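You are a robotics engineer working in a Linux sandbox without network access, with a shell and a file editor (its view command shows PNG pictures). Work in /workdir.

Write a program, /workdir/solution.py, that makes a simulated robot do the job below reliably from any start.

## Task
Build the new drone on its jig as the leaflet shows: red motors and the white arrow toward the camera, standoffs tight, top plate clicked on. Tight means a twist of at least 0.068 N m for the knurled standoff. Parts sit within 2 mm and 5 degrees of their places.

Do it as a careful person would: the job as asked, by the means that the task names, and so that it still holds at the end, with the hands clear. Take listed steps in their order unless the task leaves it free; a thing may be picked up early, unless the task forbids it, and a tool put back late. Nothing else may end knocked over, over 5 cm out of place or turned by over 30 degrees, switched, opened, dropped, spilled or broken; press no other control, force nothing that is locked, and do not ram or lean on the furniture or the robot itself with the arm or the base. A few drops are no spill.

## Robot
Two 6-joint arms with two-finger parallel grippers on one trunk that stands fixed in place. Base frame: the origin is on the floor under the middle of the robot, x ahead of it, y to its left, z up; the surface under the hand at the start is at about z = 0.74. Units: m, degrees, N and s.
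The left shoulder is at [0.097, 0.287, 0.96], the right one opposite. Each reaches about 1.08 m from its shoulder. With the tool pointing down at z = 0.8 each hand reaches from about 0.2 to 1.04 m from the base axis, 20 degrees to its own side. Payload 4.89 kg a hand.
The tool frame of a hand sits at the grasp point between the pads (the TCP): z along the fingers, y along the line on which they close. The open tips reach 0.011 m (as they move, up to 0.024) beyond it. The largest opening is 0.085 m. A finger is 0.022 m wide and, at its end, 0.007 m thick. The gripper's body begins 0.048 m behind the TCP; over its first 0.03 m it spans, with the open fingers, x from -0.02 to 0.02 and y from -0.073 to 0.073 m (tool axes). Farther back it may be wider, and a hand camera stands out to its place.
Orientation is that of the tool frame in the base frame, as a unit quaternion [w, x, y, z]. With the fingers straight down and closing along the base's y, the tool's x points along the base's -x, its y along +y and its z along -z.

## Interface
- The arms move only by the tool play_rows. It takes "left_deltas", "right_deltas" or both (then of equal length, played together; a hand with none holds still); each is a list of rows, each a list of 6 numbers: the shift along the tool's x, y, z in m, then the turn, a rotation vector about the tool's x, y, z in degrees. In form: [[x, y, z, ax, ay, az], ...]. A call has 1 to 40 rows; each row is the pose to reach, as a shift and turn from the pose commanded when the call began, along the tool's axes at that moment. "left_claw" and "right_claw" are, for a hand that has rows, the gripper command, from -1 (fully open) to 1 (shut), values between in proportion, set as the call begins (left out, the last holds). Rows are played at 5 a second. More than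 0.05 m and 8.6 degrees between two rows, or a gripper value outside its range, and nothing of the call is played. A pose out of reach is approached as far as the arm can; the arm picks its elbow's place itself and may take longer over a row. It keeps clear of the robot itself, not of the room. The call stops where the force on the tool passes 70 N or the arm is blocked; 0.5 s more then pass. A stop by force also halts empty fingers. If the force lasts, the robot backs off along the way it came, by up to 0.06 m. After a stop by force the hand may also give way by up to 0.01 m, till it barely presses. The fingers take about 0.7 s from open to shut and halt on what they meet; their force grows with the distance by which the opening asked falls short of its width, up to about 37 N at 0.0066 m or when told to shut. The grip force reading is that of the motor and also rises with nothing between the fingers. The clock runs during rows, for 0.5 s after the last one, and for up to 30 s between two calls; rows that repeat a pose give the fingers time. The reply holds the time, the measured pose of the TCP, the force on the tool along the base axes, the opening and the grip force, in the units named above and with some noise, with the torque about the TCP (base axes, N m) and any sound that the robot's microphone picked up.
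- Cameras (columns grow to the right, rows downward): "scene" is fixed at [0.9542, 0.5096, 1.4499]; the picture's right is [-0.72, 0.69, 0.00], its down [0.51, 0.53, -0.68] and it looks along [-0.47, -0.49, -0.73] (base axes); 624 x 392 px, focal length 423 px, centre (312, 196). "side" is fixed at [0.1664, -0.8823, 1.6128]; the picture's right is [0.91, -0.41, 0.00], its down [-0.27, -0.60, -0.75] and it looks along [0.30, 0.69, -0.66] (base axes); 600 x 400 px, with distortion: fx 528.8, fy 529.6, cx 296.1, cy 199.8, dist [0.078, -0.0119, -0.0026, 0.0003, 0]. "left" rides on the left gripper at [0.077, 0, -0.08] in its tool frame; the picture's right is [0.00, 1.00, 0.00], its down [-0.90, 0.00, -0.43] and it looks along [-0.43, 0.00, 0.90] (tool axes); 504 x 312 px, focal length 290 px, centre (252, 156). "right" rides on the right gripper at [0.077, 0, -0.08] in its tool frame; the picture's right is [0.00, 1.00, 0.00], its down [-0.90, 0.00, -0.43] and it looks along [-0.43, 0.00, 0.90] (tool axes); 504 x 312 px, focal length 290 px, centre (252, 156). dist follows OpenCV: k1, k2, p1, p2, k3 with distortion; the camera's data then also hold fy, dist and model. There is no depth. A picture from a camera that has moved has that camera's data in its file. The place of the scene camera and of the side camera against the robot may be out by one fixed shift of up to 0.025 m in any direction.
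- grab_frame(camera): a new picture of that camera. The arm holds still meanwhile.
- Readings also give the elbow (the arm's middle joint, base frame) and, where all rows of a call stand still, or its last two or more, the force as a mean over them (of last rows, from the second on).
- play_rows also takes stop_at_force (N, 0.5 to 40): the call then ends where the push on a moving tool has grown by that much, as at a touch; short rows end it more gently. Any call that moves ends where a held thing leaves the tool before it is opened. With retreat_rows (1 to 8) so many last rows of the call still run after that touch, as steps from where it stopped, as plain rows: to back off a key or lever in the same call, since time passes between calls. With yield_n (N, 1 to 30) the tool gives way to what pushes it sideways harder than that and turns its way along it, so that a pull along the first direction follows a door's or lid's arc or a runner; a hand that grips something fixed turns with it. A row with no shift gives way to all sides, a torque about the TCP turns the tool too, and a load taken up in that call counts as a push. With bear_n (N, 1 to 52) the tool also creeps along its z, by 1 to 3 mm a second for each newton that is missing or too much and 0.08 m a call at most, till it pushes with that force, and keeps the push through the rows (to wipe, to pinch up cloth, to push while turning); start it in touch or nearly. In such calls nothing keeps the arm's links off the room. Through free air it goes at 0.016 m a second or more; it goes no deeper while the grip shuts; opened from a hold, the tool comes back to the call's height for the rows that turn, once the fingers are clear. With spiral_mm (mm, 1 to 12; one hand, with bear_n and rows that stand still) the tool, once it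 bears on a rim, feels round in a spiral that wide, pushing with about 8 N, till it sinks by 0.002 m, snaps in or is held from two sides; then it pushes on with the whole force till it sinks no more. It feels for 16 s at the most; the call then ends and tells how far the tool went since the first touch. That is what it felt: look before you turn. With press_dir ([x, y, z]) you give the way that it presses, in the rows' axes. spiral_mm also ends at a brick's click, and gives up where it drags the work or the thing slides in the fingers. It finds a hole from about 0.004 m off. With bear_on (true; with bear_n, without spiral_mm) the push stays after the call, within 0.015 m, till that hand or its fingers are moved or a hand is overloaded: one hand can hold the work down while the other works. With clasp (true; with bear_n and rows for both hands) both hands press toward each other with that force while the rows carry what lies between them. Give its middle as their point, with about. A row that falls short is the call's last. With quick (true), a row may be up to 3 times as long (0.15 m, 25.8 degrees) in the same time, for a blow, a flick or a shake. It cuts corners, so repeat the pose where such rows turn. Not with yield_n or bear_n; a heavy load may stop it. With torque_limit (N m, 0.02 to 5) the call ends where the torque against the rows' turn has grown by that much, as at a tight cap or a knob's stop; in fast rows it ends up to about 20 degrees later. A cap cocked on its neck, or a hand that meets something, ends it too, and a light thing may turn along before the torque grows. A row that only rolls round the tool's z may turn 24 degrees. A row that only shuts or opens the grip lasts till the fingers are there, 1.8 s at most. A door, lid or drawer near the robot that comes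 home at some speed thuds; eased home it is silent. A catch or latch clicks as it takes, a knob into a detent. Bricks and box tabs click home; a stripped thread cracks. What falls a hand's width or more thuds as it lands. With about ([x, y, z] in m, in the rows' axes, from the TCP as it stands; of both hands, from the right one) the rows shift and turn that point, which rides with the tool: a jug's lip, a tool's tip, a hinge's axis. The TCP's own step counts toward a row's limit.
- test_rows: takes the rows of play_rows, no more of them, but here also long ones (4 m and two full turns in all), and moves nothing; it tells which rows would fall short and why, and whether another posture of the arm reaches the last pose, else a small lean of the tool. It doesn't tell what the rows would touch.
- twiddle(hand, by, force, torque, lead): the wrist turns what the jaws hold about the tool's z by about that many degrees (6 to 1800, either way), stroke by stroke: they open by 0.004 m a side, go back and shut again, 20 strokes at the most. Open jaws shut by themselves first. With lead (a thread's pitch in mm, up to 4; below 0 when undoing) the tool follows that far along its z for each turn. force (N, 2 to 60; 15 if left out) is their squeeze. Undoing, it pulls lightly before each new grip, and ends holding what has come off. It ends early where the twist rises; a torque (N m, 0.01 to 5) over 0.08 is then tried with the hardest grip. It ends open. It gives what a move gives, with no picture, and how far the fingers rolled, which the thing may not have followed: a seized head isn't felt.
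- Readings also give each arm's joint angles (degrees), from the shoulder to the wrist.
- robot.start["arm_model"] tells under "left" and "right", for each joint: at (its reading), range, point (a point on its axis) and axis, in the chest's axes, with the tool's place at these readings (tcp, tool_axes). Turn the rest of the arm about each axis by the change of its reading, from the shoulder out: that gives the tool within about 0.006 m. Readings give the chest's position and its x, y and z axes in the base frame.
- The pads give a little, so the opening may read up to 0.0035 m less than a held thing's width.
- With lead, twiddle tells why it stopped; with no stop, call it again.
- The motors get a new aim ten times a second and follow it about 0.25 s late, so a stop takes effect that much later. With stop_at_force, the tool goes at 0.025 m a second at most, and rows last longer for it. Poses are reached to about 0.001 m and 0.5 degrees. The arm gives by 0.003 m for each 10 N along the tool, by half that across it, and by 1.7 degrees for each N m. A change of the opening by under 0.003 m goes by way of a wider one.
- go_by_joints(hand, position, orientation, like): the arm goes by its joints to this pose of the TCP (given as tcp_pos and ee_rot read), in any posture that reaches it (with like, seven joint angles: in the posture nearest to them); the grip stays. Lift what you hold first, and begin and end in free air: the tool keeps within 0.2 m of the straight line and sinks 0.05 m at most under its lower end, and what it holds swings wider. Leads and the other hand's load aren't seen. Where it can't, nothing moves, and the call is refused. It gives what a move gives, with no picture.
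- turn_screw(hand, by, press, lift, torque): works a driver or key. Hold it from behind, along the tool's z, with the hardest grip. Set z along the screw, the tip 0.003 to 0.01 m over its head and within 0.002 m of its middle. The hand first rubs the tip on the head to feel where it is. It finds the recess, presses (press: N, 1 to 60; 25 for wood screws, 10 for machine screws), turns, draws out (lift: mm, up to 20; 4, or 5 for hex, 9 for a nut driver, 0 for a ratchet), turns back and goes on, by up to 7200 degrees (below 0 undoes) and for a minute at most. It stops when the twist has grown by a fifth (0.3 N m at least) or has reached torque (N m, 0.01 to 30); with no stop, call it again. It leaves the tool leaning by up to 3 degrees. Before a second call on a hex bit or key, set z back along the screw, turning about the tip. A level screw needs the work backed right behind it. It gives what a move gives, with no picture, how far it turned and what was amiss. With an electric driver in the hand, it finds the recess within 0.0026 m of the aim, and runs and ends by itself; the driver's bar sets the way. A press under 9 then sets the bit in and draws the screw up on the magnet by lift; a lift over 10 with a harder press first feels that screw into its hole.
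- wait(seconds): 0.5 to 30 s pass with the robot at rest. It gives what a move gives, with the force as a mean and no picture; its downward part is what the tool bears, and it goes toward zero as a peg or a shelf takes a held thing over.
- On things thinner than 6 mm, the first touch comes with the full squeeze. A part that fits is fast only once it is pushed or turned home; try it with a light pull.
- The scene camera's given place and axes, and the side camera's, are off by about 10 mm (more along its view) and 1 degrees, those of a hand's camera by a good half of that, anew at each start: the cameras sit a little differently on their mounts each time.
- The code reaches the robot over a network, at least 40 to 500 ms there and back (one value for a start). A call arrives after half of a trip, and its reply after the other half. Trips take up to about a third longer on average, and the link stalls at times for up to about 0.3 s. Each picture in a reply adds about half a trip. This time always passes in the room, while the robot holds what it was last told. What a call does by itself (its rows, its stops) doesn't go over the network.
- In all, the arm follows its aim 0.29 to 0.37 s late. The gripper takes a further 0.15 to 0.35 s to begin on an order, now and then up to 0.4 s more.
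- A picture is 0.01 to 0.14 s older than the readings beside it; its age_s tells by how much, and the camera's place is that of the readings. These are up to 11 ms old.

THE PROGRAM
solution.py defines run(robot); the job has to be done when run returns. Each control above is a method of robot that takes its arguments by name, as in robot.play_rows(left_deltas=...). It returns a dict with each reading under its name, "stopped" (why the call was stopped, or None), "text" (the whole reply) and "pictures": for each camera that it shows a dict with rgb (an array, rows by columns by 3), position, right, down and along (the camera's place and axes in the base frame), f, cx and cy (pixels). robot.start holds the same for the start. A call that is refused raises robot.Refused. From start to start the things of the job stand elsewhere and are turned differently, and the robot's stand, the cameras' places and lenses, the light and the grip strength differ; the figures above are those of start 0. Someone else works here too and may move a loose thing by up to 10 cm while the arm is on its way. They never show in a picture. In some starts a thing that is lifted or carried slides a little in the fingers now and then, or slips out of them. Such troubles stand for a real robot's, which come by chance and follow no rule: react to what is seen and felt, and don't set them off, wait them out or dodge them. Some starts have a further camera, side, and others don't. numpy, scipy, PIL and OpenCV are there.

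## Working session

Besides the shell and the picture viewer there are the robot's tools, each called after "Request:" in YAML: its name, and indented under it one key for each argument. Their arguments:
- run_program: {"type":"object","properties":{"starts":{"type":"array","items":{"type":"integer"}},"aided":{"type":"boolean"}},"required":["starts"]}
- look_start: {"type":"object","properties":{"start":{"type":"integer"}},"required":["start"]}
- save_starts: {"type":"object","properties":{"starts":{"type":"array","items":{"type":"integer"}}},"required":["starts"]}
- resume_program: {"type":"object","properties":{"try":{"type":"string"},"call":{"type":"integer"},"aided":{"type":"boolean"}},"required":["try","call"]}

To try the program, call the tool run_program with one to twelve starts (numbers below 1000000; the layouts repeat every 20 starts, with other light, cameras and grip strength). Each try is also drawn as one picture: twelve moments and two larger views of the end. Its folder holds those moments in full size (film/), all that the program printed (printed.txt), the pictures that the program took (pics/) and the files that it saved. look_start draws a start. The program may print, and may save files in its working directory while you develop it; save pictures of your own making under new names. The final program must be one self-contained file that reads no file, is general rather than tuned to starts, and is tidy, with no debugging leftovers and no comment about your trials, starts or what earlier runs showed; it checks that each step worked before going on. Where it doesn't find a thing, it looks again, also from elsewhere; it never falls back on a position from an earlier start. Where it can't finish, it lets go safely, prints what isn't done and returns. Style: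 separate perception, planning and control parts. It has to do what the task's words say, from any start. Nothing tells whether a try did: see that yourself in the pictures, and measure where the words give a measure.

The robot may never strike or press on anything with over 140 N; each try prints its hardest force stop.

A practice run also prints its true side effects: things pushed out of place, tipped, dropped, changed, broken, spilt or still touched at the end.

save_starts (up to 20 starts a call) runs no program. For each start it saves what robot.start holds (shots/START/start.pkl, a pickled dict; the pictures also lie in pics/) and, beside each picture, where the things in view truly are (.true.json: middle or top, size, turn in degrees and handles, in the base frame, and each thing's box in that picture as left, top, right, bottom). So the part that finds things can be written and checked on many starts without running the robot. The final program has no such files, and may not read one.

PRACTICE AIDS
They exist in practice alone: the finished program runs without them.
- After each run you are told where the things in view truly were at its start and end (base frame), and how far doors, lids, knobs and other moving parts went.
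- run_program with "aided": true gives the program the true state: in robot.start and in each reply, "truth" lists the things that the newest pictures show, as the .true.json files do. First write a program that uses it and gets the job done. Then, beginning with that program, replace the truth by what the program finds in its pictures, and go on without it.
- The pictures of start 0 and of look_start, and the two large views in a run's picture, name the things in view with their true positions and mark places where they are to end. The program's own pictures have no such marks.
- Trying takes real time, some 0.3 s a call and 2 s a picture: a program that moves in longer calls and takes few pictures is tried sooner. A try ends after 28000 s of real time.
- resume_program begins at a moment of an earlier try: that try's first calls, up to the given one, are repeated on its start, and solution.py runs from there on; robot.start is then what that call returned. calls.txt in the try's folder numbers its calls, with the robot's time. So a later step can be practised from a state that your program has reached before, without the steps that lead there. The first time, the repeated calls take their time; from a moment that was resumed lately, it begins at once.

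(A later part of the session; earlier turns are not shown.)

```bash
cd /workdir; cat src/b_fit.py src/b_parts.py src/b_scene.py
```

```text
# ======================================================================================
# Perception
# ======================================================================================
def slopes_of(picture):
    return [cv2.Scharr(picture, cv2.CV_32F, *order) / 32 for order in ((1, 0), (0, 1))]


class View:
    """One picture of a hand's camera, with the pose of the tool when it was taken."""

    def __init__(self, picture, tool, mount, width):
        self.rgb, self.tool, self.mount = picture["rgb"], tool, mount
        self.f, self.centre = picture["f"], np.array([picture["cx"], picture["cy"]]) - 0.5
        self.size = np.array(self.rgb.shape[1::-1])
        self.fingers = finger_shape(round(width))
        self.slopes = slopes_of(cv2.GaussianBlur(self.rgb.astype(np.float32), (0, 0), 0.6))

    @property
    def camera(self):
        return self.tool @ self.mount.pose

    @property
    def balanced(self):
        """The picture without the camera's colour cast."""
        return cv2.GaussianBlur(self.rgb.astype(np.float32), (0, 0), 0.6) * np.float32(self.mount.gains)

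    def in_hand(self):
        """The same view in the tool's frame, for what the hand holds."""
        view = copy.copy(self)
        view.tool = np.eye(4)
        return view

    def project(self, points):
        p = apply(inverse(self.camera), points)
        return p[..., :2] / np.maximum(p[..., 2:], 1.0) * self.f + self.centre

    def rays(self, pixels):
        flat = (np.asarray(pixels, float) - self.centre) / self.f
        return np.concatenate([flat, np.ones_like(flat[..., :1])], -1) @ self.camera[:3, :3].T

    def on_level(self, pixels, z):
        rays, eye = self.rays(pixels), self.camera[:3, 3]
        return eye + rays * ((z - eye[2]) / rays[..., 2:])

    def shows(self, points, others=(), border=3):
        """Which points lie in the picture, not behind the fingers or the other things."""
        pixels = self.project(points)
        free = ((pixels > border) & (pixels < self.size - 1 - border)).all(-1)
        for thing, margin in [(Thing(self.fingers, self.tool), 0.8)] + [(other, 0.0) for other in others]:
            if free.any():
                free[free] = ~thing.hides(points[free], self, margin)
        return free

    def edge_maps(self):
        """For eight directions of the normal, how near each pixel is to such an edge (0 to 1)."""
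        maps = []
        for angle in np.arange(8) * np.pi / 8:
            c, s = np.float32(np.cos(angle)), np.float32(np.sin(angle))
            across = np.linalg.norm(self.slopes[0] * c + self.slopes[1] * s, axis=2)
            along = np.linalg.norm(self.slopes[0] * s - self.slopes[1] * c, axis=2)
            strength = np.clip((across - 2 * along - 2) / 10, 0, 1)
            maps.append(cv2.GaussianBlur(cv2.dilate(strength, np.ones((3, 3))), (0, 0), 1.2))
        return (np.array(maps) * 255).astype(np.uint8)

    def quick_look(self, points, tangents, shown=True):
        """For each row of points: how many of them lie on an edge along their tangent, and how many are in the picture."""
        pixels = self.project(points)
        along = self.project(points + tangents) - pixels
        sector = np.round(np.arctan2(-along[..., 0], along[..., 1]) * 8 / np.pi).astype(int) % 8
        inside = ((pixels > 0) & (pixels < self.size - 1)).all(-1) & shown
        column, row = np.moveaxis(np.round(np.where(inside[..., None], pixels, 0)).astype(int), -1, 0)
        return np.array([(self.edge_maps[sector, row, column] * inside).sum(-1) / 255, inside.sum(-1)])

    def nearest_edges(self, pixels, normals, reach):
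        """For each pixel, the offset along its normal of the best edge within reach, and its strength."""
        offsets = np.arange(-reach - 0.5, reach + 0.6, 0.5)
        grid = (pixels[:, None] + offsets[None, :, None] * normals[:, None]).astype(np.float32)
        gx, gy = (cv2.remap(s, grid, None, cv2.INTER_CUBIC) for s in self.slopes)
        nx, ny = normals[:, 0, None, None], normals[:, 1, None, None]
        across, along = np.linalg.norm(gx * nx + gy * ny, axis=2), np.linalg.norm(gx * ny - gy * nx, axis=2)
        middle = across[:, 1:-1]
        peak = (middle >= across[:, :-2]) & (middle > across[:, 2:]) & (middle > 1.5 * along[:, 1:-1])
        best = np.argmax(peak * np.sqrt(middle) * np.exp(-(offsets[1:-1] / reach) ** 2), axis=1)
        row = np.arange(len(best))
        before, at, after = (across[row, best + k] for k in range(3))
        fine = 0.25 * (after - before) / np.maximum(2 * at - before - after, 1e-6)
        return offsets[best + 1] + np.clip(fine, -0.25, 0.25), at * peak[row, best]


class Mount:
    """Where a camera sits on its hand, and the gains that take its colour cast away."""

    def __init__(self):
        self.pose, self.gains = NOMINAL_MOUNT.copy(), np.ones(3)


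def visible_edges(shape, pose, view, others=()):
    """The shape's edge samples that the view shows: indices, points, pixels, normals, trust."""
    eye = apply(inverse(pose), view.camera[:3, 3])
    points, tangents, out, shown = shape.edges_from(eye)
    outside = points + 0.15 * np.c_[out[:, :2], np.abs(out[:, 2])]
    shown[shown] = ~shape.hides_own(outside[shown], shape.owner[shown], eye)
    world = apply(pose, points)
    shown[shown] = view.shows(world[shown], others)
    index = np.flatnonzero(shown)
    world, pixels = world[index], view.project(world[index])

    def image_step(vectors):
        return view.project(world + vectors @ pose[:3, :3].T) - pixels

    along = unit(image_step(tangents[index] * 0.1))
    normals = np.c_[along[:, 1], -along[:, 0]]
    normals *= np.where(dot(normals, image_step(out[index] * 0.1)) < 0, -1, 1)[:, None]
    # The two rims of a thin plate blur into each other when they are a pixel or two apart.
    twin = np.abs(dot(image_step(shape.rows[index, 11:12] * UP), normals))
    side_shows = dot(shape.rows[index, 6:9], eye - points[index]) > 0
    trust = np.where(side_shows & (twin > 0.6) & (twin < 3), 0.25, 1.0)
    return index, world, pixels, normals, trust


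def edge_equations(shape, pose, view, reach, others=()):
    """Matches the shape's edges in one view: points, pixels per mm of each, offsets, weights."""
    index, world, pixels, normals, trust = visible_edges(shape, pose, view, others)
    if not len(index):
        return index, world, world, trust, trust
    offsets, strength = view.nearest_edges(pixels, normals, reach)
    camera = view.camera
    p = apply(inverse(camera), world)
    gain = np.c_[normals, -dot(normals, p[:, :2]) / p[:, 2]] * (view.f / p[:, 2:])
    return index, world, gain @ camera[:3, :3].T, offsets, trust * np.clip((strength - 2) / 8, 0, 1)


def pose_rows(world, gain, pivot):
    """How a shift, and a turn about the pivot, move each matched edge in the picture."""
    return np.c_[gain, np.radians(np.cross(world - pivot, gain))]


def robust(offsets, scale):
    return 1 / (1 + (offsets / scale) ** 2) ** 2


def fit_pose(shape, pose, views, reaches=(5, 4, 3, 2, 2, 2), others=(), firmness=None):
    """Moves the shape till its edges lie on those in the views.

    firmness gives, for the shifts and turns along the base axes, how far (mm, degrees) the
    first pose may be out.
    """
    first = pose
    middle = shape.rows[:, :3].mean(0)
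    prior = np.diag(1 / np.square(firmness if firmness is not None else [30, 30, 30, 30, 30, 30], dtype=float))
    for reach in reaches:
        pivot = apply(pose, middle)
        found = [edge_equations(shape, pose, view, reach, others) for view in views]
        world, gain, offsets, weights = (np.concatenate([f[k] for f in found]) for k in range(1, 5))
        rows = pose_rows(world, gain, pivot)
        drift = np.r_[pivot - apply(first, middle), turn_of(pose @ inverse(first))]
        step = np.zeros(6)
        for scale in (reach, reach / 2, reach / 3):
            weighted = rows.T * (weights * robust(offsets - rows @ step, scale))
            step = np.linalg.solve(weighted @ rows + prior + np.eye(6) * 0.02, weighted @ offsets - prior @ drift)
        pose = shifted(turned_about(pose, pivot, step[3:]), step[:3])
    return pose


# The ways in which a thing may rest, as pitches and rolls.
LEVEL = [(0, 0)]
LEANING = [lean for lean in itertools.product(range(-32, 33, 8), repeat=2) if 0 < np.hypot(*lean) < 34]
ROLLED = [(pitch, side * roll) for pitch in range(-24, 25, 6) for roll in range(45, 121, 15) for side in (-1, 1)]
OVERTURNED = [(pitch, roll + 180) for pitch, roll in LEVEL + LEANING]
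ON_EDGE = [(0, 90), (0, -90), (90, 0), (-90, 0)]


class Cue:
    """How a thing is told: a coloured patch at its anchor, the turn after which it looks the same, and how it may rest."""

    def __init__(self, shape, colour, anchor, areas, period, rests=(LEVEL, LEANING)):
        self.shape, self.colour, self.anchor = shape, colour, np.array(anchor, float)
        self.areas, self.period, self.rests = areas, period, rests

    def turns(self, leans):
        return Rotation.from_euler("ZYX", [(yaw, *lean) for yaw in range(0, self.period, 4) for lean in leans], degrees=True).as_matrix()


COUNTS = {CAMERA_BOX: 1, TOP: 1, BOTTOM: 1, RED_ARM: 2, BLUE_ARM: 2, CLAMP_PLATE: 1, CONTROLLER: 1, STANDOFF: 4}
CUES = [Cue(CAMERA_BOX, "orange", (0, 0, 17), (1500, 5000), 90),
        Cue(TOP, "lime", (0, 0, 20), (300, 1500), 180),
        Cue(BOTTOM, "lime", (-56.5, 0, 19), (200, 1300), 360),
        Cue(RED_ARM, "red", (MOTOR, 0, 18), (250, 1500), 360, (LEVEL, LEANING, ROLLED)),
        Cue(BLUE_ARM, "blue", (MOTOR, 0, 18), (250, 1500), 360, (LEVEL, LEANING, ROLLED)),
        Cue(CLAMP_PLATE, "purple", (0, 0, 3), (1200, 4000), 90),
        Cue(CONTROLLER, "white", (-0.5, 0, 10.6), (85, 260), 360),
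        Cue(STANDOFF, "brass", (0, 0, 12), (35, 450), 360),
        # The rest are for parts that have fallen.
        Cue(BOTTOM, "brass", (58.2, 0.6, 12), (60, 450), 360),
        Cue(BOTTOM, "plain", (5, 0, 0), (2500, 8000), 360, [OVERTURNED]),
        Cue(TOP, "plain", (0, 0, 7.2), (900, 5000), 180, [OVERTURNED]),
        Cue(CLAMP_PLATE, "plain", (0, 0, 0), (1200, 4500), 90, [OVERTURNED]),
        Cue(CONTROLLER, "plain", (0, 0, 0), (130, 900), 90, [OVERTURNED]),
        Cue(CONTROLLER, "white", (-0.5, 0, 10.6), (35, 260), 360, [ON_EDGE])]


def anchors(cue, views, table, leaflets):
    """Where the cue's coloured patches are, best first, by crossing the lines of sight of several views."""
    height = table + cue.anchor[2]
    sights = [(view, point, unit(point - view.camera[:3, 3])) for view in views
              for point in spots(view, cue.colour, height, *cue.areas, paired=ROLLED in cue.rests)
              if np.hypot(*point[:2]) < REACH and not any(leaflet.hides(point[None], view)[0] for leaflet in leaflets)]
    found = []
    for view, point, ray in sights:
        options = point + np.arange(-7, 64, 1.5)[:, None] * ray / ray[2]
        support = -0.004 * np.abs(options[:, 2] - height)
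        for other in views:
            misses = [np.linalg.norm(np.cross(options - p, r), axis=1) for v, p, r in sights if v is other and v is not view]
            if misses:
                support += robust(np.min(misses, axis=0), 5)
        found.append((support.max(), options[support.argmax()]))
    kept = []
    for _, point in sorted(found, key=lambda entry: -entry[0]):
        if all(np.linalg.norm(point - other) > 7 for other in kept):
            kept.append(point)
    return kept


def best_views(point, views, count=3):
    """The views that show the point nearest and most centrally."""
    def rank(view):
        return np.linalg.norm(point - view.camera[:3, 3]) * (1 + np.abs(view.project(point) - view.centre).max() / 400)
    return sorted((view for view in views if view.shows(point[None], border=8)[0]), key=rank)[:count]


def likely_poses(cue, turns, anchor, views, table):
    """The best few of the poses that put the cue's patch at the anchor, by a quick look at their outlines."""
    places, counts = anchor - turns @ cue.anchor, 0
    for view in views:
        eyes = (view.camera[:3, 3] - places)[:, None] @ turns
        points, tangents, _, shown = cue.shape.edges_from(eyes, max(2, len(cue.shape.rows) // 150))
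        points = points @ turns.transpose(0, 2, 1) + places[:, None]
        counts = counts + view.quick_look(points, tangents @ turns.transpose(0, 2, 1), shown)
    scores = counts[0] / (counts[1] + 20) - 0.02 * np.maximum(table - 3 - points[..., 2].min(1), 0)
    poses = []
    for index in np.argsort(-scores)[:100]:
        pose = frame(places[index])
        pose[:3, :3] = turns[index]
        if scores[index] > 0.3 and len(poses) < 3 and all(gap(pose, other)[1] > 13 for other in poses):
            poses.append(pose)
    return poses


def first_guesses(cue, anchor, views, table, fixed):
    """Poses worth trying for a patch: level ones first, then leaning or lying ones."""
    if cue.shape is STANDOFF:
        ground = np.r_[anchor[:2], support_height(anchor, fixed, table)]
        yield frame(ground)
        lying = [frame(ground + UP * 5, yaw, 90) @ frame(-cue.anchor) for yaw in range(0, 180, 15)]
        yield max(lying, key=lambda pose: agreement(STANDOFF, pose, views)[0])
    else:
        for leans in cue.rests:
            yield from likely_poses(cue, cue.turns(leans), anchor, views, table)


def refine(shape, pose, views, reaches, others=()):
    """fit_pose for a part at rest. A standoff is too small to show a lean."""
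    if shape is STANDOFF:
        return fit_pose(shape, pose, views, reaches, others, (9, 9, 0.1, 0.01, 0.01, 15 if tilt_of(pose) > 45 else 0.01))
    return fit_pose(shape, pose, views, reaches, others, (9, 9, 4, 5, 5, 9))


def brass_share(pose, views):
    """How much of a standoff's length at this pose has its colour."""
    axis = apply(pose, [(0, 0, z) for z in range(3, 22, 2)])
    shown = [(view, np.round(view.project(axis[view.shows(axis)])).astype(int)) for view in views]
    return np.concatenate([colour_mask(view, "brass")[p[:, 1], p[:, 0]] for view, p in shown] + [[0]]).mean()


def rated(shape, pose, views, others):
    """The thing at this pose, with a score for how well the views bear it out."""
    thing = Thing(shape, pose)
    thing.score, count = agreement(shape, pose, views, others)
    thing.score *= min(1, count / 30, brass_share(pose, views) / 0.6 if shape is STANDOFF else 1)
    return thing


def can_rest(thing, table, fixed):
    """Whether the thing is held up by the table, the jig or a built part, and not sunk into anything."""
    gaps = [(other.shape in COUNTS, distance_between(thing, other)) for other in fixed]
    held_up = -8 < lowest([thing]) - table < 32 or any(is_part and distance < 3 for is_part, distance in gaps)
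    return held_up and all(distance > -7 for _, distance in gaps)


def thing_at(cue, anchor, views, table, fixed):
    """The thing that best explains a cue at an anchor, or None."""
    views, best = best_views(anchor, views), None
    for pose in first_guesses(cue, anchor, views, table, fixed) if views else ():
        thing = rated(cue.shape, refine(cue.shape, pose, views, (5, 3, 2, 2), fixed), views, fixed)
        if thing.score > 0.4:
            thing = rated(cue.shape, refine(cue.shape, thing.pose, views, (3, 2, 2), fixed), views, fixed)
        at_anchor = np.linalg.norm((apply(thing.pose, cue.anchor) - anchor) * (1, 1, 0.5)) < 16
        if thing.score > (best.score if best else 0.45) and at_anchor and can_rest(thing, table, fixed):
            best = thing
        if best and best.score > 0.76:
            break
    return best


def find_things(shapes, views, table, fixed, known):
    """Things of these shapes other than the fixed and the known ones, the clearest first."""
    def unclaimed(point, things):
        return all(thing.distance(point) > 3 for thing in things)

    def found_above(score):
        return known + [thing for thing, _ in found if thing.score > score]

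    def wanted(shape):
        return shape in shapes and sum(thing.shape is shape for thing in found_above(0.72)) < COUNTS[shape]

    found, kept, leaflets = [], [], [thing for thing in fixed if thing.shape.name == "leaflet"]
    for cue in CUES:
        solid = leaflets if cue.shape is STANDOFF else fixed
        for anchor in anchors(cue, views, table, leaflets) if wanted(cue.shape) else ():
            if wanted(cue.shape) and all(thing.distance(anchor) > 1 for thing in solid) and unclaimed(anchor, found_above(0.6)):
                thing = thing_at(cue, anchor, views, table, fixed)
                found += [(thing, apply(thing.pose, cue.anchor))] if thing else []
    for thing, anchor in sorted(found, key=lambda entry: 0.3 * (entry[0].shape is STANDOFF) - entry[0].score):
        if unclaimed(anchor, kept):
            kept.append(thing)
    return kept


def lies(thing):
    return tilt_of(thing.pose) > 45


def end_unevenness(pose, end, view, others):
    """How far the middle of one end of a standoff is from an evenly shaded face. Infinite where it is hidden."""
    spots = np.array([(x, y, 1) for x, y in itertools.product(np.arange(-2, 2.1, 0.5), repeat=2) if np.hypot(x, y) < 2.4])
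    points = apply(pose, spots * (1, 1, end))
    if not view.shows(points, others).all():
        return np.inf
    tones = cv2.remap(view.balanced[..., :2].sum(2), view.project(points)[None].astype(np.float32), None, cv2.INTER_LINEAR)[0]
    return np.std(tones - spots @ np.linalg.lstsq(spots, tones, rcond=None)[0]) / max(tones.mean(), 1)


class Load(Thing):
    """A part in the fingers, with its pose in the tool's frame.

    One picture says little about depth and lean. These are taken from the moment of gripping,
    and changed only where a later picture shows that the part has slid.
    """

    def __init__(self, shape, origin, view, width):
        super().__init__(shape, inverse(view.tool) @ origin)
        self.origin, self.width, self.pivot = origin, width, UP * (tip_reach(width) - 5)
        self.score, self.pose = self.fit(self.pose, view.in_hand(), pinned=True)
        self.unpinned = self.fit(self.pose, view.in_hand())[1]

    def fit(self, pose, view, pinned=False):
        """The score and the pose of the fit that begins at this pose."""
        firmness = (3, 1, 0.03, 0.05, 0.05, 0.01 if self.shape is STANDOFF else 2) if pinned else (3, 1, 3, 0.3, 3, 0.3)
        pose = fit_pose(self.shape, pose, [view], (5, 4, 3, 2, 2), firmness=firmness)
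        return agreement(self.shape, pose, [view])[0], pose

    def follow(self, view):
        """Corrects the pose from a new picture. Returns whether the picture bears it out."""
        view = view.in_hand()
        score, now = self.fit(self.unpinned, view)
        if score < 0.8 * self.score:
            slides = itertools.product((0, -4, 4), (0, 5), range(-14, 15, 7), range(-12, 13, 4))
            starts = [shifted(turned_about(self.unpinned, self.pivot, (0, lean, yaw)), (x, 0, z)) for x, z, lean, yaw in slides]
            _, now = max((self.fit(start, view) for start in starts), key=lambda fit: fit[0])
        slide = now @ inverse(self.unpinned)
        kept, slid = (self.fit(pose, view, pinned=True) for pose in (self.pose, slide @ self.pose))
        sunk = (apply(slide, self.pivot) - self.pivot)[2]
        if slid[0] > kept[0] + 0.1 or not -2 < sunk < 1.3 or np.linalg.norm(turn_of(slide)) > 3.5:
            kept, self.unpinned = slid, now
        score, self.pose = kept
        return score > 0.62 * self.score


class Scene:
    """What stands where: the jig and its fixed company, the loose parts, and the parts built in."""

    def __init__(self, jig, views):
        self.jig, self.table = jig, jig[2, 3]
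        self.fixed = [Thing(JIG, jig)] + find_holders(jig, views) + find_slopes(views, self.table)
        self.loose, self.built, self.last_seen = [], [], {}

    def things(self, *but):
        return [thing for thing in self.fixed + self.loose + self.built if thing not in but]

    def missing(self, shape):
        return COUNTS[shape] - sum(thing.shape is shape for thing in self.things())

    def over_the_jig(self, thing):
        return np.abs(apply(inverse(self.jig), thing.middle)[:2]).max() < JIG.blocks[0].half[0]

    def add_found(self, shapes, views):
        """Searches the views for things of these shapes, and keeps as many as are missing."""
        for thing in find_things(shapes, views, self.table, self.fixed + self.built, self.loose + self.built):
            if self.missing(thing.shape) > 0:
                (self.fixed if thing.shape is CAMERA_BOX else self.loose).append(thing)

    def forget(self, thing):
        """Counts a loose thing as missing, to be sought first where it was."""
        self.last_seen[thing.shape] = thing.middle
        self.loose.remove(thing)

    def measure(self, thing, views):
        """Corrects a loose thing's pose from close views. Returns whether it is there; if not, it is sought in them."""
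        others = self.things(thing)
        seen = rated(thing.shape, refine(thing.shape, thing.pose, views, (8, 5, 3, 2, 2, 2), others), views, others)
        if seen.score < 0.6:
            found = find_things([thing.shape], views, self.table, self.fixed + self.built, [t for t in others if t not in self.fixed])
            if seen.score < 0.45 or (found and found[0].score > seen.score + 0.1):
                self.forget(thing)
                self.loose += found[:1]
                return False
        thing.pose = seen.pose
        return True

    def track_frame(self, views):
        """Corrects the pose of the plates that carry the other parts; they have some play in the jig."""
        for plate in self.built:
            if plate.shape in (BOTTOM, CLAMP_PLATE):
                others = self.things(plate)
                pose = fit_pose(plate.shape, plate.pose, views, (3, 2, 2), others, (0.3, 0.3, 0.3, 0.05, 0.05, 0.3))
                score, count = agreement(plate.shape, pose, views, others)
                if score > 0.5 and count > 100:
                    plate.pose = pose
```

```bash
cd /workdir; cat src/e_job.py
```

```text
# ======================================================================================
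# The job
# ======================================================================================
PARKS = {"left": frame((400, 520, 1050)) @ DOWN, "right": frame((400, -520, 1050)) @ DOWN}
# Views as (x, y, z) from the jig, distance, yaw and slant.
ROUND_THE_JIG = [((0, 0, 15), 240, yaw, slant) for yaw, slant in ((-70, 40), (0, 0), (0, 50), (80, 40), (160, 20))]
SWEEPS = {"right": [((x, -215, 0), 310, 0, 15) for x in (-200, -70, 60)] + [((170, -200, 0), 330, 0, 25), ((230, -130, 40), 380, 0, 50),
          ((230, 0, 40), 380, 0, 50), ((150, 20, 0), 330, 0, 25), ((-70, 20, 0), 310, 0, 15), ((-200, 20, 0), 310, 0, 15)],
          "left": [((x, 260, 0), 310, 0, 15) for x in (-200, -70, 60)] + [((170, 260, 0), 330, 0, 25), ((230, 330, 40), 380, 0, 50),
          ((230, 200, 40), 380, 0, 50)]}
SLANTED_SWEEPS = {side: [((x, sign * y, 0), 300, -sign * 30, 20) for y in (130, 340) for x in (-220, -110, 0, 110)[::1 if y < 200 else -1]]
                  for side, sign in (("right", -1), ("left", 1))}

NUDGES = np.array([(0, 0), (0, 0), (0.8, 0), (-0.8, 0), (0, 0.8), (0, -0.8)])
STEP_SECONDS = 900


class Job:
    def __init__(self, robot):
        self.link = Link(robot)
        self.hands = {side: Hand(self.link, side) for side in ("right", "left")}
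        self.scene = None

    def use(self, side):
        """The hand of this side, with the other one out of its way."""
        for hand in self.hands.values():
            if hand.side != side and gap(hand.pose, PARKS[hand.side])[0] > 20:
                hand.travel([hand.risen(1000 - hand.pose[2, 3]), PARKS[hand.side]])
        return self.hands[side]

    def locate_jig(self):
        hand = self.use("right")
        for x, y in ((600, -50), (620, 60), (600, -150), (520, 0), (700, -50), (500, -150)):
            hand.travel([looking_at((x, y, TABLE), 440, 0, 15)], settle=2)
            jig = find_jig(hand.view())
            if jig is not None:
                return jig
        raise Trouble("the jig was not found")

    def survey(self):
        jig, views = self.locate_jig(), {}
        for side, mirror in (("right", 1), ("left", -1)):
            hand, views[side] = self.use(side), []
            for place, distance, yaw, slant in SWEEPS[side] + ROUND_THE_JIG:
                pose = looking_at(apply(jig, place), distance, yaw * mirror, slant)
                if hand.arm.solve(pose, 5) is not None:
                    hand.travel([pose], settle=2)
                    views[side].append(hand.view())
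        everything = views["right"] + views["left"]
        jig = calibrate(jig, [view for view in everything if len(visible_edges(JIG, jig, view)[0]) > 200])
        for side, own in views.items():
            if agreement(JIG, jig, own)[0] < 0.6:
                raise Trouble(f"the {side} camera's pictures do not fit the jig")
            balance_colours(jig, own)
        self.scene = Scene(jig, everything)
        self.scene.add_found(COUNTS, everything)
        if any(self.scene.missing(step.shape) for step in STEPS):
            for side, sights in SLANTED_SWEEPS.items():
                everything += self.look(side, sights)
            self.scene.add_found(COUNTS, everything)

    def route(self, hand, goal, opening):
        return plan_route(hand.arm, hand.pose, goal, max(opening or 0, hand.width), hand.load, self.scene)

    def go(self, hand, goal, opening=None):
        """Takes the hand, with what it holds, to a pose by a free way."""
        route = self.route(hand, goal, opening)
        if route is None:
            raise Trouble("there is no free way for the hand")
        hand.travel(route, opening, settle=1, step=25 if hand.load else 45)

    # ---------------------------------------------------------------------------- looking
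    def view_from(self, hand, poses):
        """The view from the first of these poses that is safe to take, as a list of one or none."""
        scene = self.scene
        for pose in poses:
            if reaches(hand.arm, pose, scene, 3) and room(pose, 85, scene.things(), scene.table + 45) > 9:
                route = self.route(hand, pose, 85)
                if route:
                    hand.travel(route, 85, settle=1)
                    return [hand.view()]
        return []

    def look(self, side, sights):
        """The views of these sights that the hand can safely take."""
        hand, views = self.use(side), []
        for place, distance, yaw, slant in sights:
            views += self.view_from(hand, (looking_at(apply(self.scene.jig, place), distance + more, yaw, slant) for more in (0, 60)))
        return views

    def close_views(self, hand, tool):
        views = []
        for x, y in ((-15, -50), (-15, 50), (0, 0)):
            views += self.view_from(hand, (tool @ frame((x, y * share, -back)) for back in (50, 75, 110, 150) for share in (1, 0.5)))
        if not views:
            raise Trouble("the hand cannot get a close look")
        return views

    def inspect(self, move):
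        """Looks closely at a part that is about to be taken. Returns whether it is still there."""
        move.thing.trouble[move.grip] += 1
        views = self.close_views(self.use(move.hand.side), move.thing.pose @ move.grip.pose)
        move.thing.trouble[move.grip] -= 1
        return self.scene.measure(move.thing, views)

    def tell_ends(self, hand, standoff):
        """Finds the closed end of a lying standoff and makes that its top. Returns whether it could."""
        unevenness = []
        for end, outward in ((0, -1), (2 * STANDOFF.middle[2], 1)):
            yaw = np.degrees(np.arctan2(*(-outward * standoff.pose[1::-1, 2])))
            poses = (looking_at(apply(standoff.pose, (0, 0, end)), distance, yaw + turn, slant)
                     for distance, slant in ((165, 45), (200, 38)) for turn in (0, 25, -25))
            unevenness.append(min((end_unevenness(standoff.pose, end, view, self.scene.things(standoff))
                                   for view in self.view_from(hand, poses)), default=np.inf))
        if min(unevenness) > 0.045 or max(unevenness) < 1.8 * min(unevenness):
            return False
        if unevenness[0] < unevenness[1]:
            standoff.pose = other_way_round(standoff.pose)
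        return True

    def search(self, shape):
        """Looks for a missing part: round the place where it was last seen, then on the jig, then everywhere."""
        scene, near = self.scene, self.scene.last_seen.pop(shape, None)
        rounds = [("right", ROUND_THE_JIG), *SWEEPS.items(), *SLANTED_SWEEPS.items()]
        if near is not None:
            x, y, _ = apply(inverse(scene.jig), near)
            side = "left" if near[1] > 0 else "right"
            rounds = [(side, [((x + dx, y + dy, 0), 280, 0, slant) for dx, dy, slant in ((-30, -60, 5), (-30, 60, 5), (40, 0, 30))]),
                      (side, [((x, y, 0), 240, yaw, 35) for yaw in (-90, 0, 90, 160)])] + rounds
        wanted, views = scene.missing(shape), []
        for side, sights in rounds:
            views += self.look(side, sights)
            scene.add_found([shape], views)
            if scene.missing(shape) < wanted:
                return

    # --------------------------------------------------------------------------- handling
    def take(self, move):
        """Closes the fingers on a part, and checks by their opening and by a picture that they have it."""
        scene, hand, thing, grip = self.scene, self.use(move.hand.side), move.thing, move.grip
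        ground = support_height(thing.middle, scene.fixed, scene.table)
        if tilt_of(thing.pose) < 2 and abs(thing.pose[2, 3] - ground) < 2.2:
            thing.pose = level(thing.pose, ground)
        tool, opening = thing.pose @ grip.pose, grip.openings[0]
        thing.trouble[grip] += 1
        self.go(hand, tool @ frame((0, 0, -50)), opening)
        hand.travel([tool @ frame((0, 0, -21))], step=10)
        hand.settle(tool @ frame((0, 0, -21)), within=0.8)
        if hand.feel(tool[:3, 3] - hand.pose[:3, 3], 4, 3) and gap(hand.pose, tool)[0] > 4:
            raise Trouble(f"the fingers met something on their way to the {thing.shape.name}")
        hand.settle(tool, within=0.6, tries=4)
        hand.hold(0)
        load = Load(thing.shape, thing.pose, hand.view(), grip.width)
        if abs(hand.width - grip.width) > 3.5 or load.score < 0.3:
            hand.hold(opening)
            raise Trouble(f"the fingers missed the {thing.shape.name}")
        scene.loose.remove(thing)
        hand.load = load

    def carry(self, hand, goal):
        """Lifts the held part and takes it to a pose well over the goal."""
        hand.travel([hand.risen(35)], step=10)
        self.go(hand, raised(goal, 45) @ inverse(hand.load.pose))

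    def watch_load(self, hand):
        """Looks how the part sits in the fingers. Returns whether that could be made out.

        A standoff is hard to tell from its own shadow, so its slides are left to the sense of touch.
        """
        if not hand.holds:
            raise Trouble(f"the {hand.load.shape.name} has left the fingers")
        return hand.load.shape is STANDOFF or hand.load.follow(hand.view())

    def let_go(self, hand, pose):
        """Counts the held part as loose again, at this pose."""
        thing, hand.load = Thing(hand.load.shape, pose), None
        self.scene.loose.append(thing)
        return thing

    def withdraw(self, hand, opening):
        hand.hold(opening)
        hand.travel([hand.risen(40)], step=10)

    def put_down(self, hand, place):
        self.carry(hand, place)
        self.watch_load(hand)
        hand.travel([raised(place, 14) @ inverse(hand.load.pose)], step=10)
        hand.settle(raised(place, 14) @ inverse(hand.load.pose), within=1.5)
        if not hand.feel(-UP * 22, 2.5, 1.5):
            raise Trouble(f"the {hand.load.shape.name} did not come to rest")
        thing = self.let_go(hand, place if tilt_of(place) > TOPPLING else level(place, self.scene.table))
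        if 10 < tilt_of(place) < TOPPLING:
            self.scene.forget(thing)
        self.withdraw(hand, hand.width + SPREAD)

    def shift(self, thing, goals):
        """Sets a part down elsewhere, where it is out of the way and handy. Returns False if there is no way to."""
        scene, hands = self.scene, list(self.hands.values())
        ends_known = thing.shape is not STANDOFF
        move = plan_shift(scene, hands, thing, goals, ends_known)
        if move is None:
            return False
        if self.inspect(move):
            move = plan_shift(scene, hands, thing, goals, ends_known or (lies(thing) and self.tell_ends(move.hand, thing)))
            if move:
                self.take(move)
                self.put_down(move.hand, move.goal)
        return True

    def seat(self, hand, step, goal):
        """Lowers the held part onto its place by feel; where it does not go in, lifts it and tries a little aside."""
        aim = apply(goal, step.key)

        def miss():
            return apply(hand.pose @ hand.load.pose, step.key) - aim

        for nudge in NUDGES:
            if not self.watch_load(hand):
                raise Trouble(f"the {step.shape.name} has slid in the fingers")
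            hover = shifted(goal, (*nudge, step.entry + 2)) @ inverse(hand.load.pose)
            hand.travel([hover], step=10)
            hand.settle(hover, apply(hand.load.pose, step.key))
            touched, height = hand.feel(-UP * (step.entry + 8), 2), np.inf
            while touched and step.high < miss()[2] < height - 1.5:
                height = miss()[2]
                hand.press(step.push, np.r_[nudge - miss()[:2], 0])
            if touched and miss()[2] > step.high and step.push > 4:
                hand.press(step.push, spiral_mm=2)
            if touched and hand.holds and step.low < miss()[2] < step.high and np.hypot(*miss()[:2]) < 2.2:
                return
            hand.travel([raised(hand.pose, step.entry + 6 - miss()[2])], step=6)
        raise Trouble(f"the {step.shape.name} does not go into its place")

    def check(self, hand, step, part):
        """Looks at a part that has been put in. Returns whether it sits in its place."""
        middle = (part.middle + self.scene.jig[:3, 3] * (1, 1, 0) + UP * part.middle[2]) / 2
        yaws = yaw_of(hand.pose) + np.array([0, 30, -30])
        tools = [frame(middle + UP * 15, yaw + 180) @ DOWN for yaw in yaws]
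        views = self.close_views(hand, next((tool for tool in tools if reaches(hand.arm, tool, self.scene, 12)), tools[0]))
        self.scene.track_frame(views)
        if not self.scene.measure(part, views):
            return False
        aside, high, angle = step.error(self.scene, part.pose)
        return aside < 1.9 and abs(high) < 2.2 and angle < 3.5

    def build_in(self, step, move):
        """Takes the part, puts it in its place, fastens it and checks it. Returns whether all is well."""
        hand, (aside, high, _) = move.hand, step.error(self.scene, move.thing.pose)
        self.take(move)
        if not (step.shape in (STANDOFF, TOP) and aside < 4 and high < step.high + 1):
            self.carry(hand, move.goal)
            self.seat(hand, step, move.goal)
        if step.shape is TOP:
            hand.press(15)
            if not any("snap" in sound for sound in self.link.sounds):
                raise Trouble("the top plate has not clicked")
        part = self.let_go(hand, move.goal)
        if step.shape is STANDOFF:
            upright = raised(move.goal, 2.3) @ move.grip.pose
            hand.hold(move.grip.openings[1])
            hand.travel([upright], step=3)
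            hand.settle(upright)
            hand.tighten()
        self.withdraw(hand, move.grip.openings[1])
        if not self.check(hand, step, part):
            return False
        self.scene.loose.remove(part)
        self.scene.built.append(part)
        return True

    def recover(self):
        """Brings the hands up clear of the work, and empty."""
        scene = self.scene
        for hand in self.hands.values():
            if hand.load and not hand.holds:
                scene.last_seen[hand.load.shape], hand.load = hand.pose[:3, 3], None
            if not hand.load and hand.reading("gripper_force") > 5:
                hand.hold(hand.width + SPREAD)
            rise = scene.table + 95 - lowest(hand_things(hand.pose, hand.width))
            if rise > 2:
                hand.travel([hand.risen(rise)], step=10)
            if hand.load:
                held = Thing(hand.load.shape, hand.pose @ hand.load.pose)
                way = max(ways_to_shift(held, True), key=lambda way: way.rest[2, :3] @ held.pose[2, :3])
                for place in free_places(scene, held, way.rest) + [hand.load.origin]:
                    tool = place @ inverse(hand.load.pose)
                    if reaches(hand.arm, tool, scene) and room(tool, hand.width + SPREAD, scene.things(), scene.table - 3) > 5:
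                        self.put_down(hand, place)
                        break

    # -------------------------------------------------------------------------- the steps
    def advance(self, step):
        """Does the next thing that a step needs. Returns whether the step is done."""
        scene, hands, goals = self.scene, list(self.hands.values()), step.goals(self.scene)
        parts = [thing for thing in scene.loose if thing.shape is step.shape]
        for shape in [shape for shape in scene.last_seen if scene.missing(shape) > 0] or [step.shape] * (not parts):
            self.search(shape)
            return False
        if any(self.shift(thing, [None]) for thing in scene.loose if thing not in parts and scene.over_the_jig(thing)):
            return False
        parts = [part for part in parts if scene.over_the_jig(part)] or parts
        standing = [part for part in parts if not lies(part)]
        move = best_move(scene, hands, standing, GRIPS[step.shape], goals)
        if move is None:
            for thing in (in_the_way(scene, hands, standing, goals) if standing else []) + parts:
                if self.shift(thing, goals if thing in parts else [None]):
                    return False
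            for part in parts:
                scene.forget(part)
            raise Trouble(f"there is no way to grip the {step.shape.name}")
        if self.inspect(move):
            move = best_move(scene, [move.hand], [move.thing], [move.grip], step.goals(scene))
            return bool(move) and self.build_in(step, move)
        return False

    def carry_out(self, step):
        """Works at a step till it is done. Returns False if it cannot be."""
        troubled, begun = False, self.link.time
        self.link.sounds.clear()
        for _ in range(20):
            if self.link.time > begun + STEP_SECONDS:
                break
            try:
                if troubled:
                    self.recover()
                    troubled = False
                if self.advance(step):
                    return True
            except Trouble as trouble:
                print(f"Trouble: {trouble}.")
                troubled = True
        return False

    def finish(self):
        """Puts down whatever is still held, and takes the hands away."""
        if self.scene:
            self.recover()
        for side in self.hands:
            self.use(side)


def attempt(action, tries=3):
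    """Repeats an action till it goes through. Returns whether it did."""
    for _ in range(tries):
        try:
            action()
            return True
        except Trouble as trouble:
            print(f"Trouble: {trouble}.")
    return False


def run(robot):
    job, steps = Job(robot), list(STEPS)
    if attempt(job.survey):
        while steps and job.carry_out(steps[0]):
            steps.pop(0)
    attempt(job.finish)
    print("Not built in: " + ", ".join(step.shape.name for step in steps) if steps else "The drone is built.")
```

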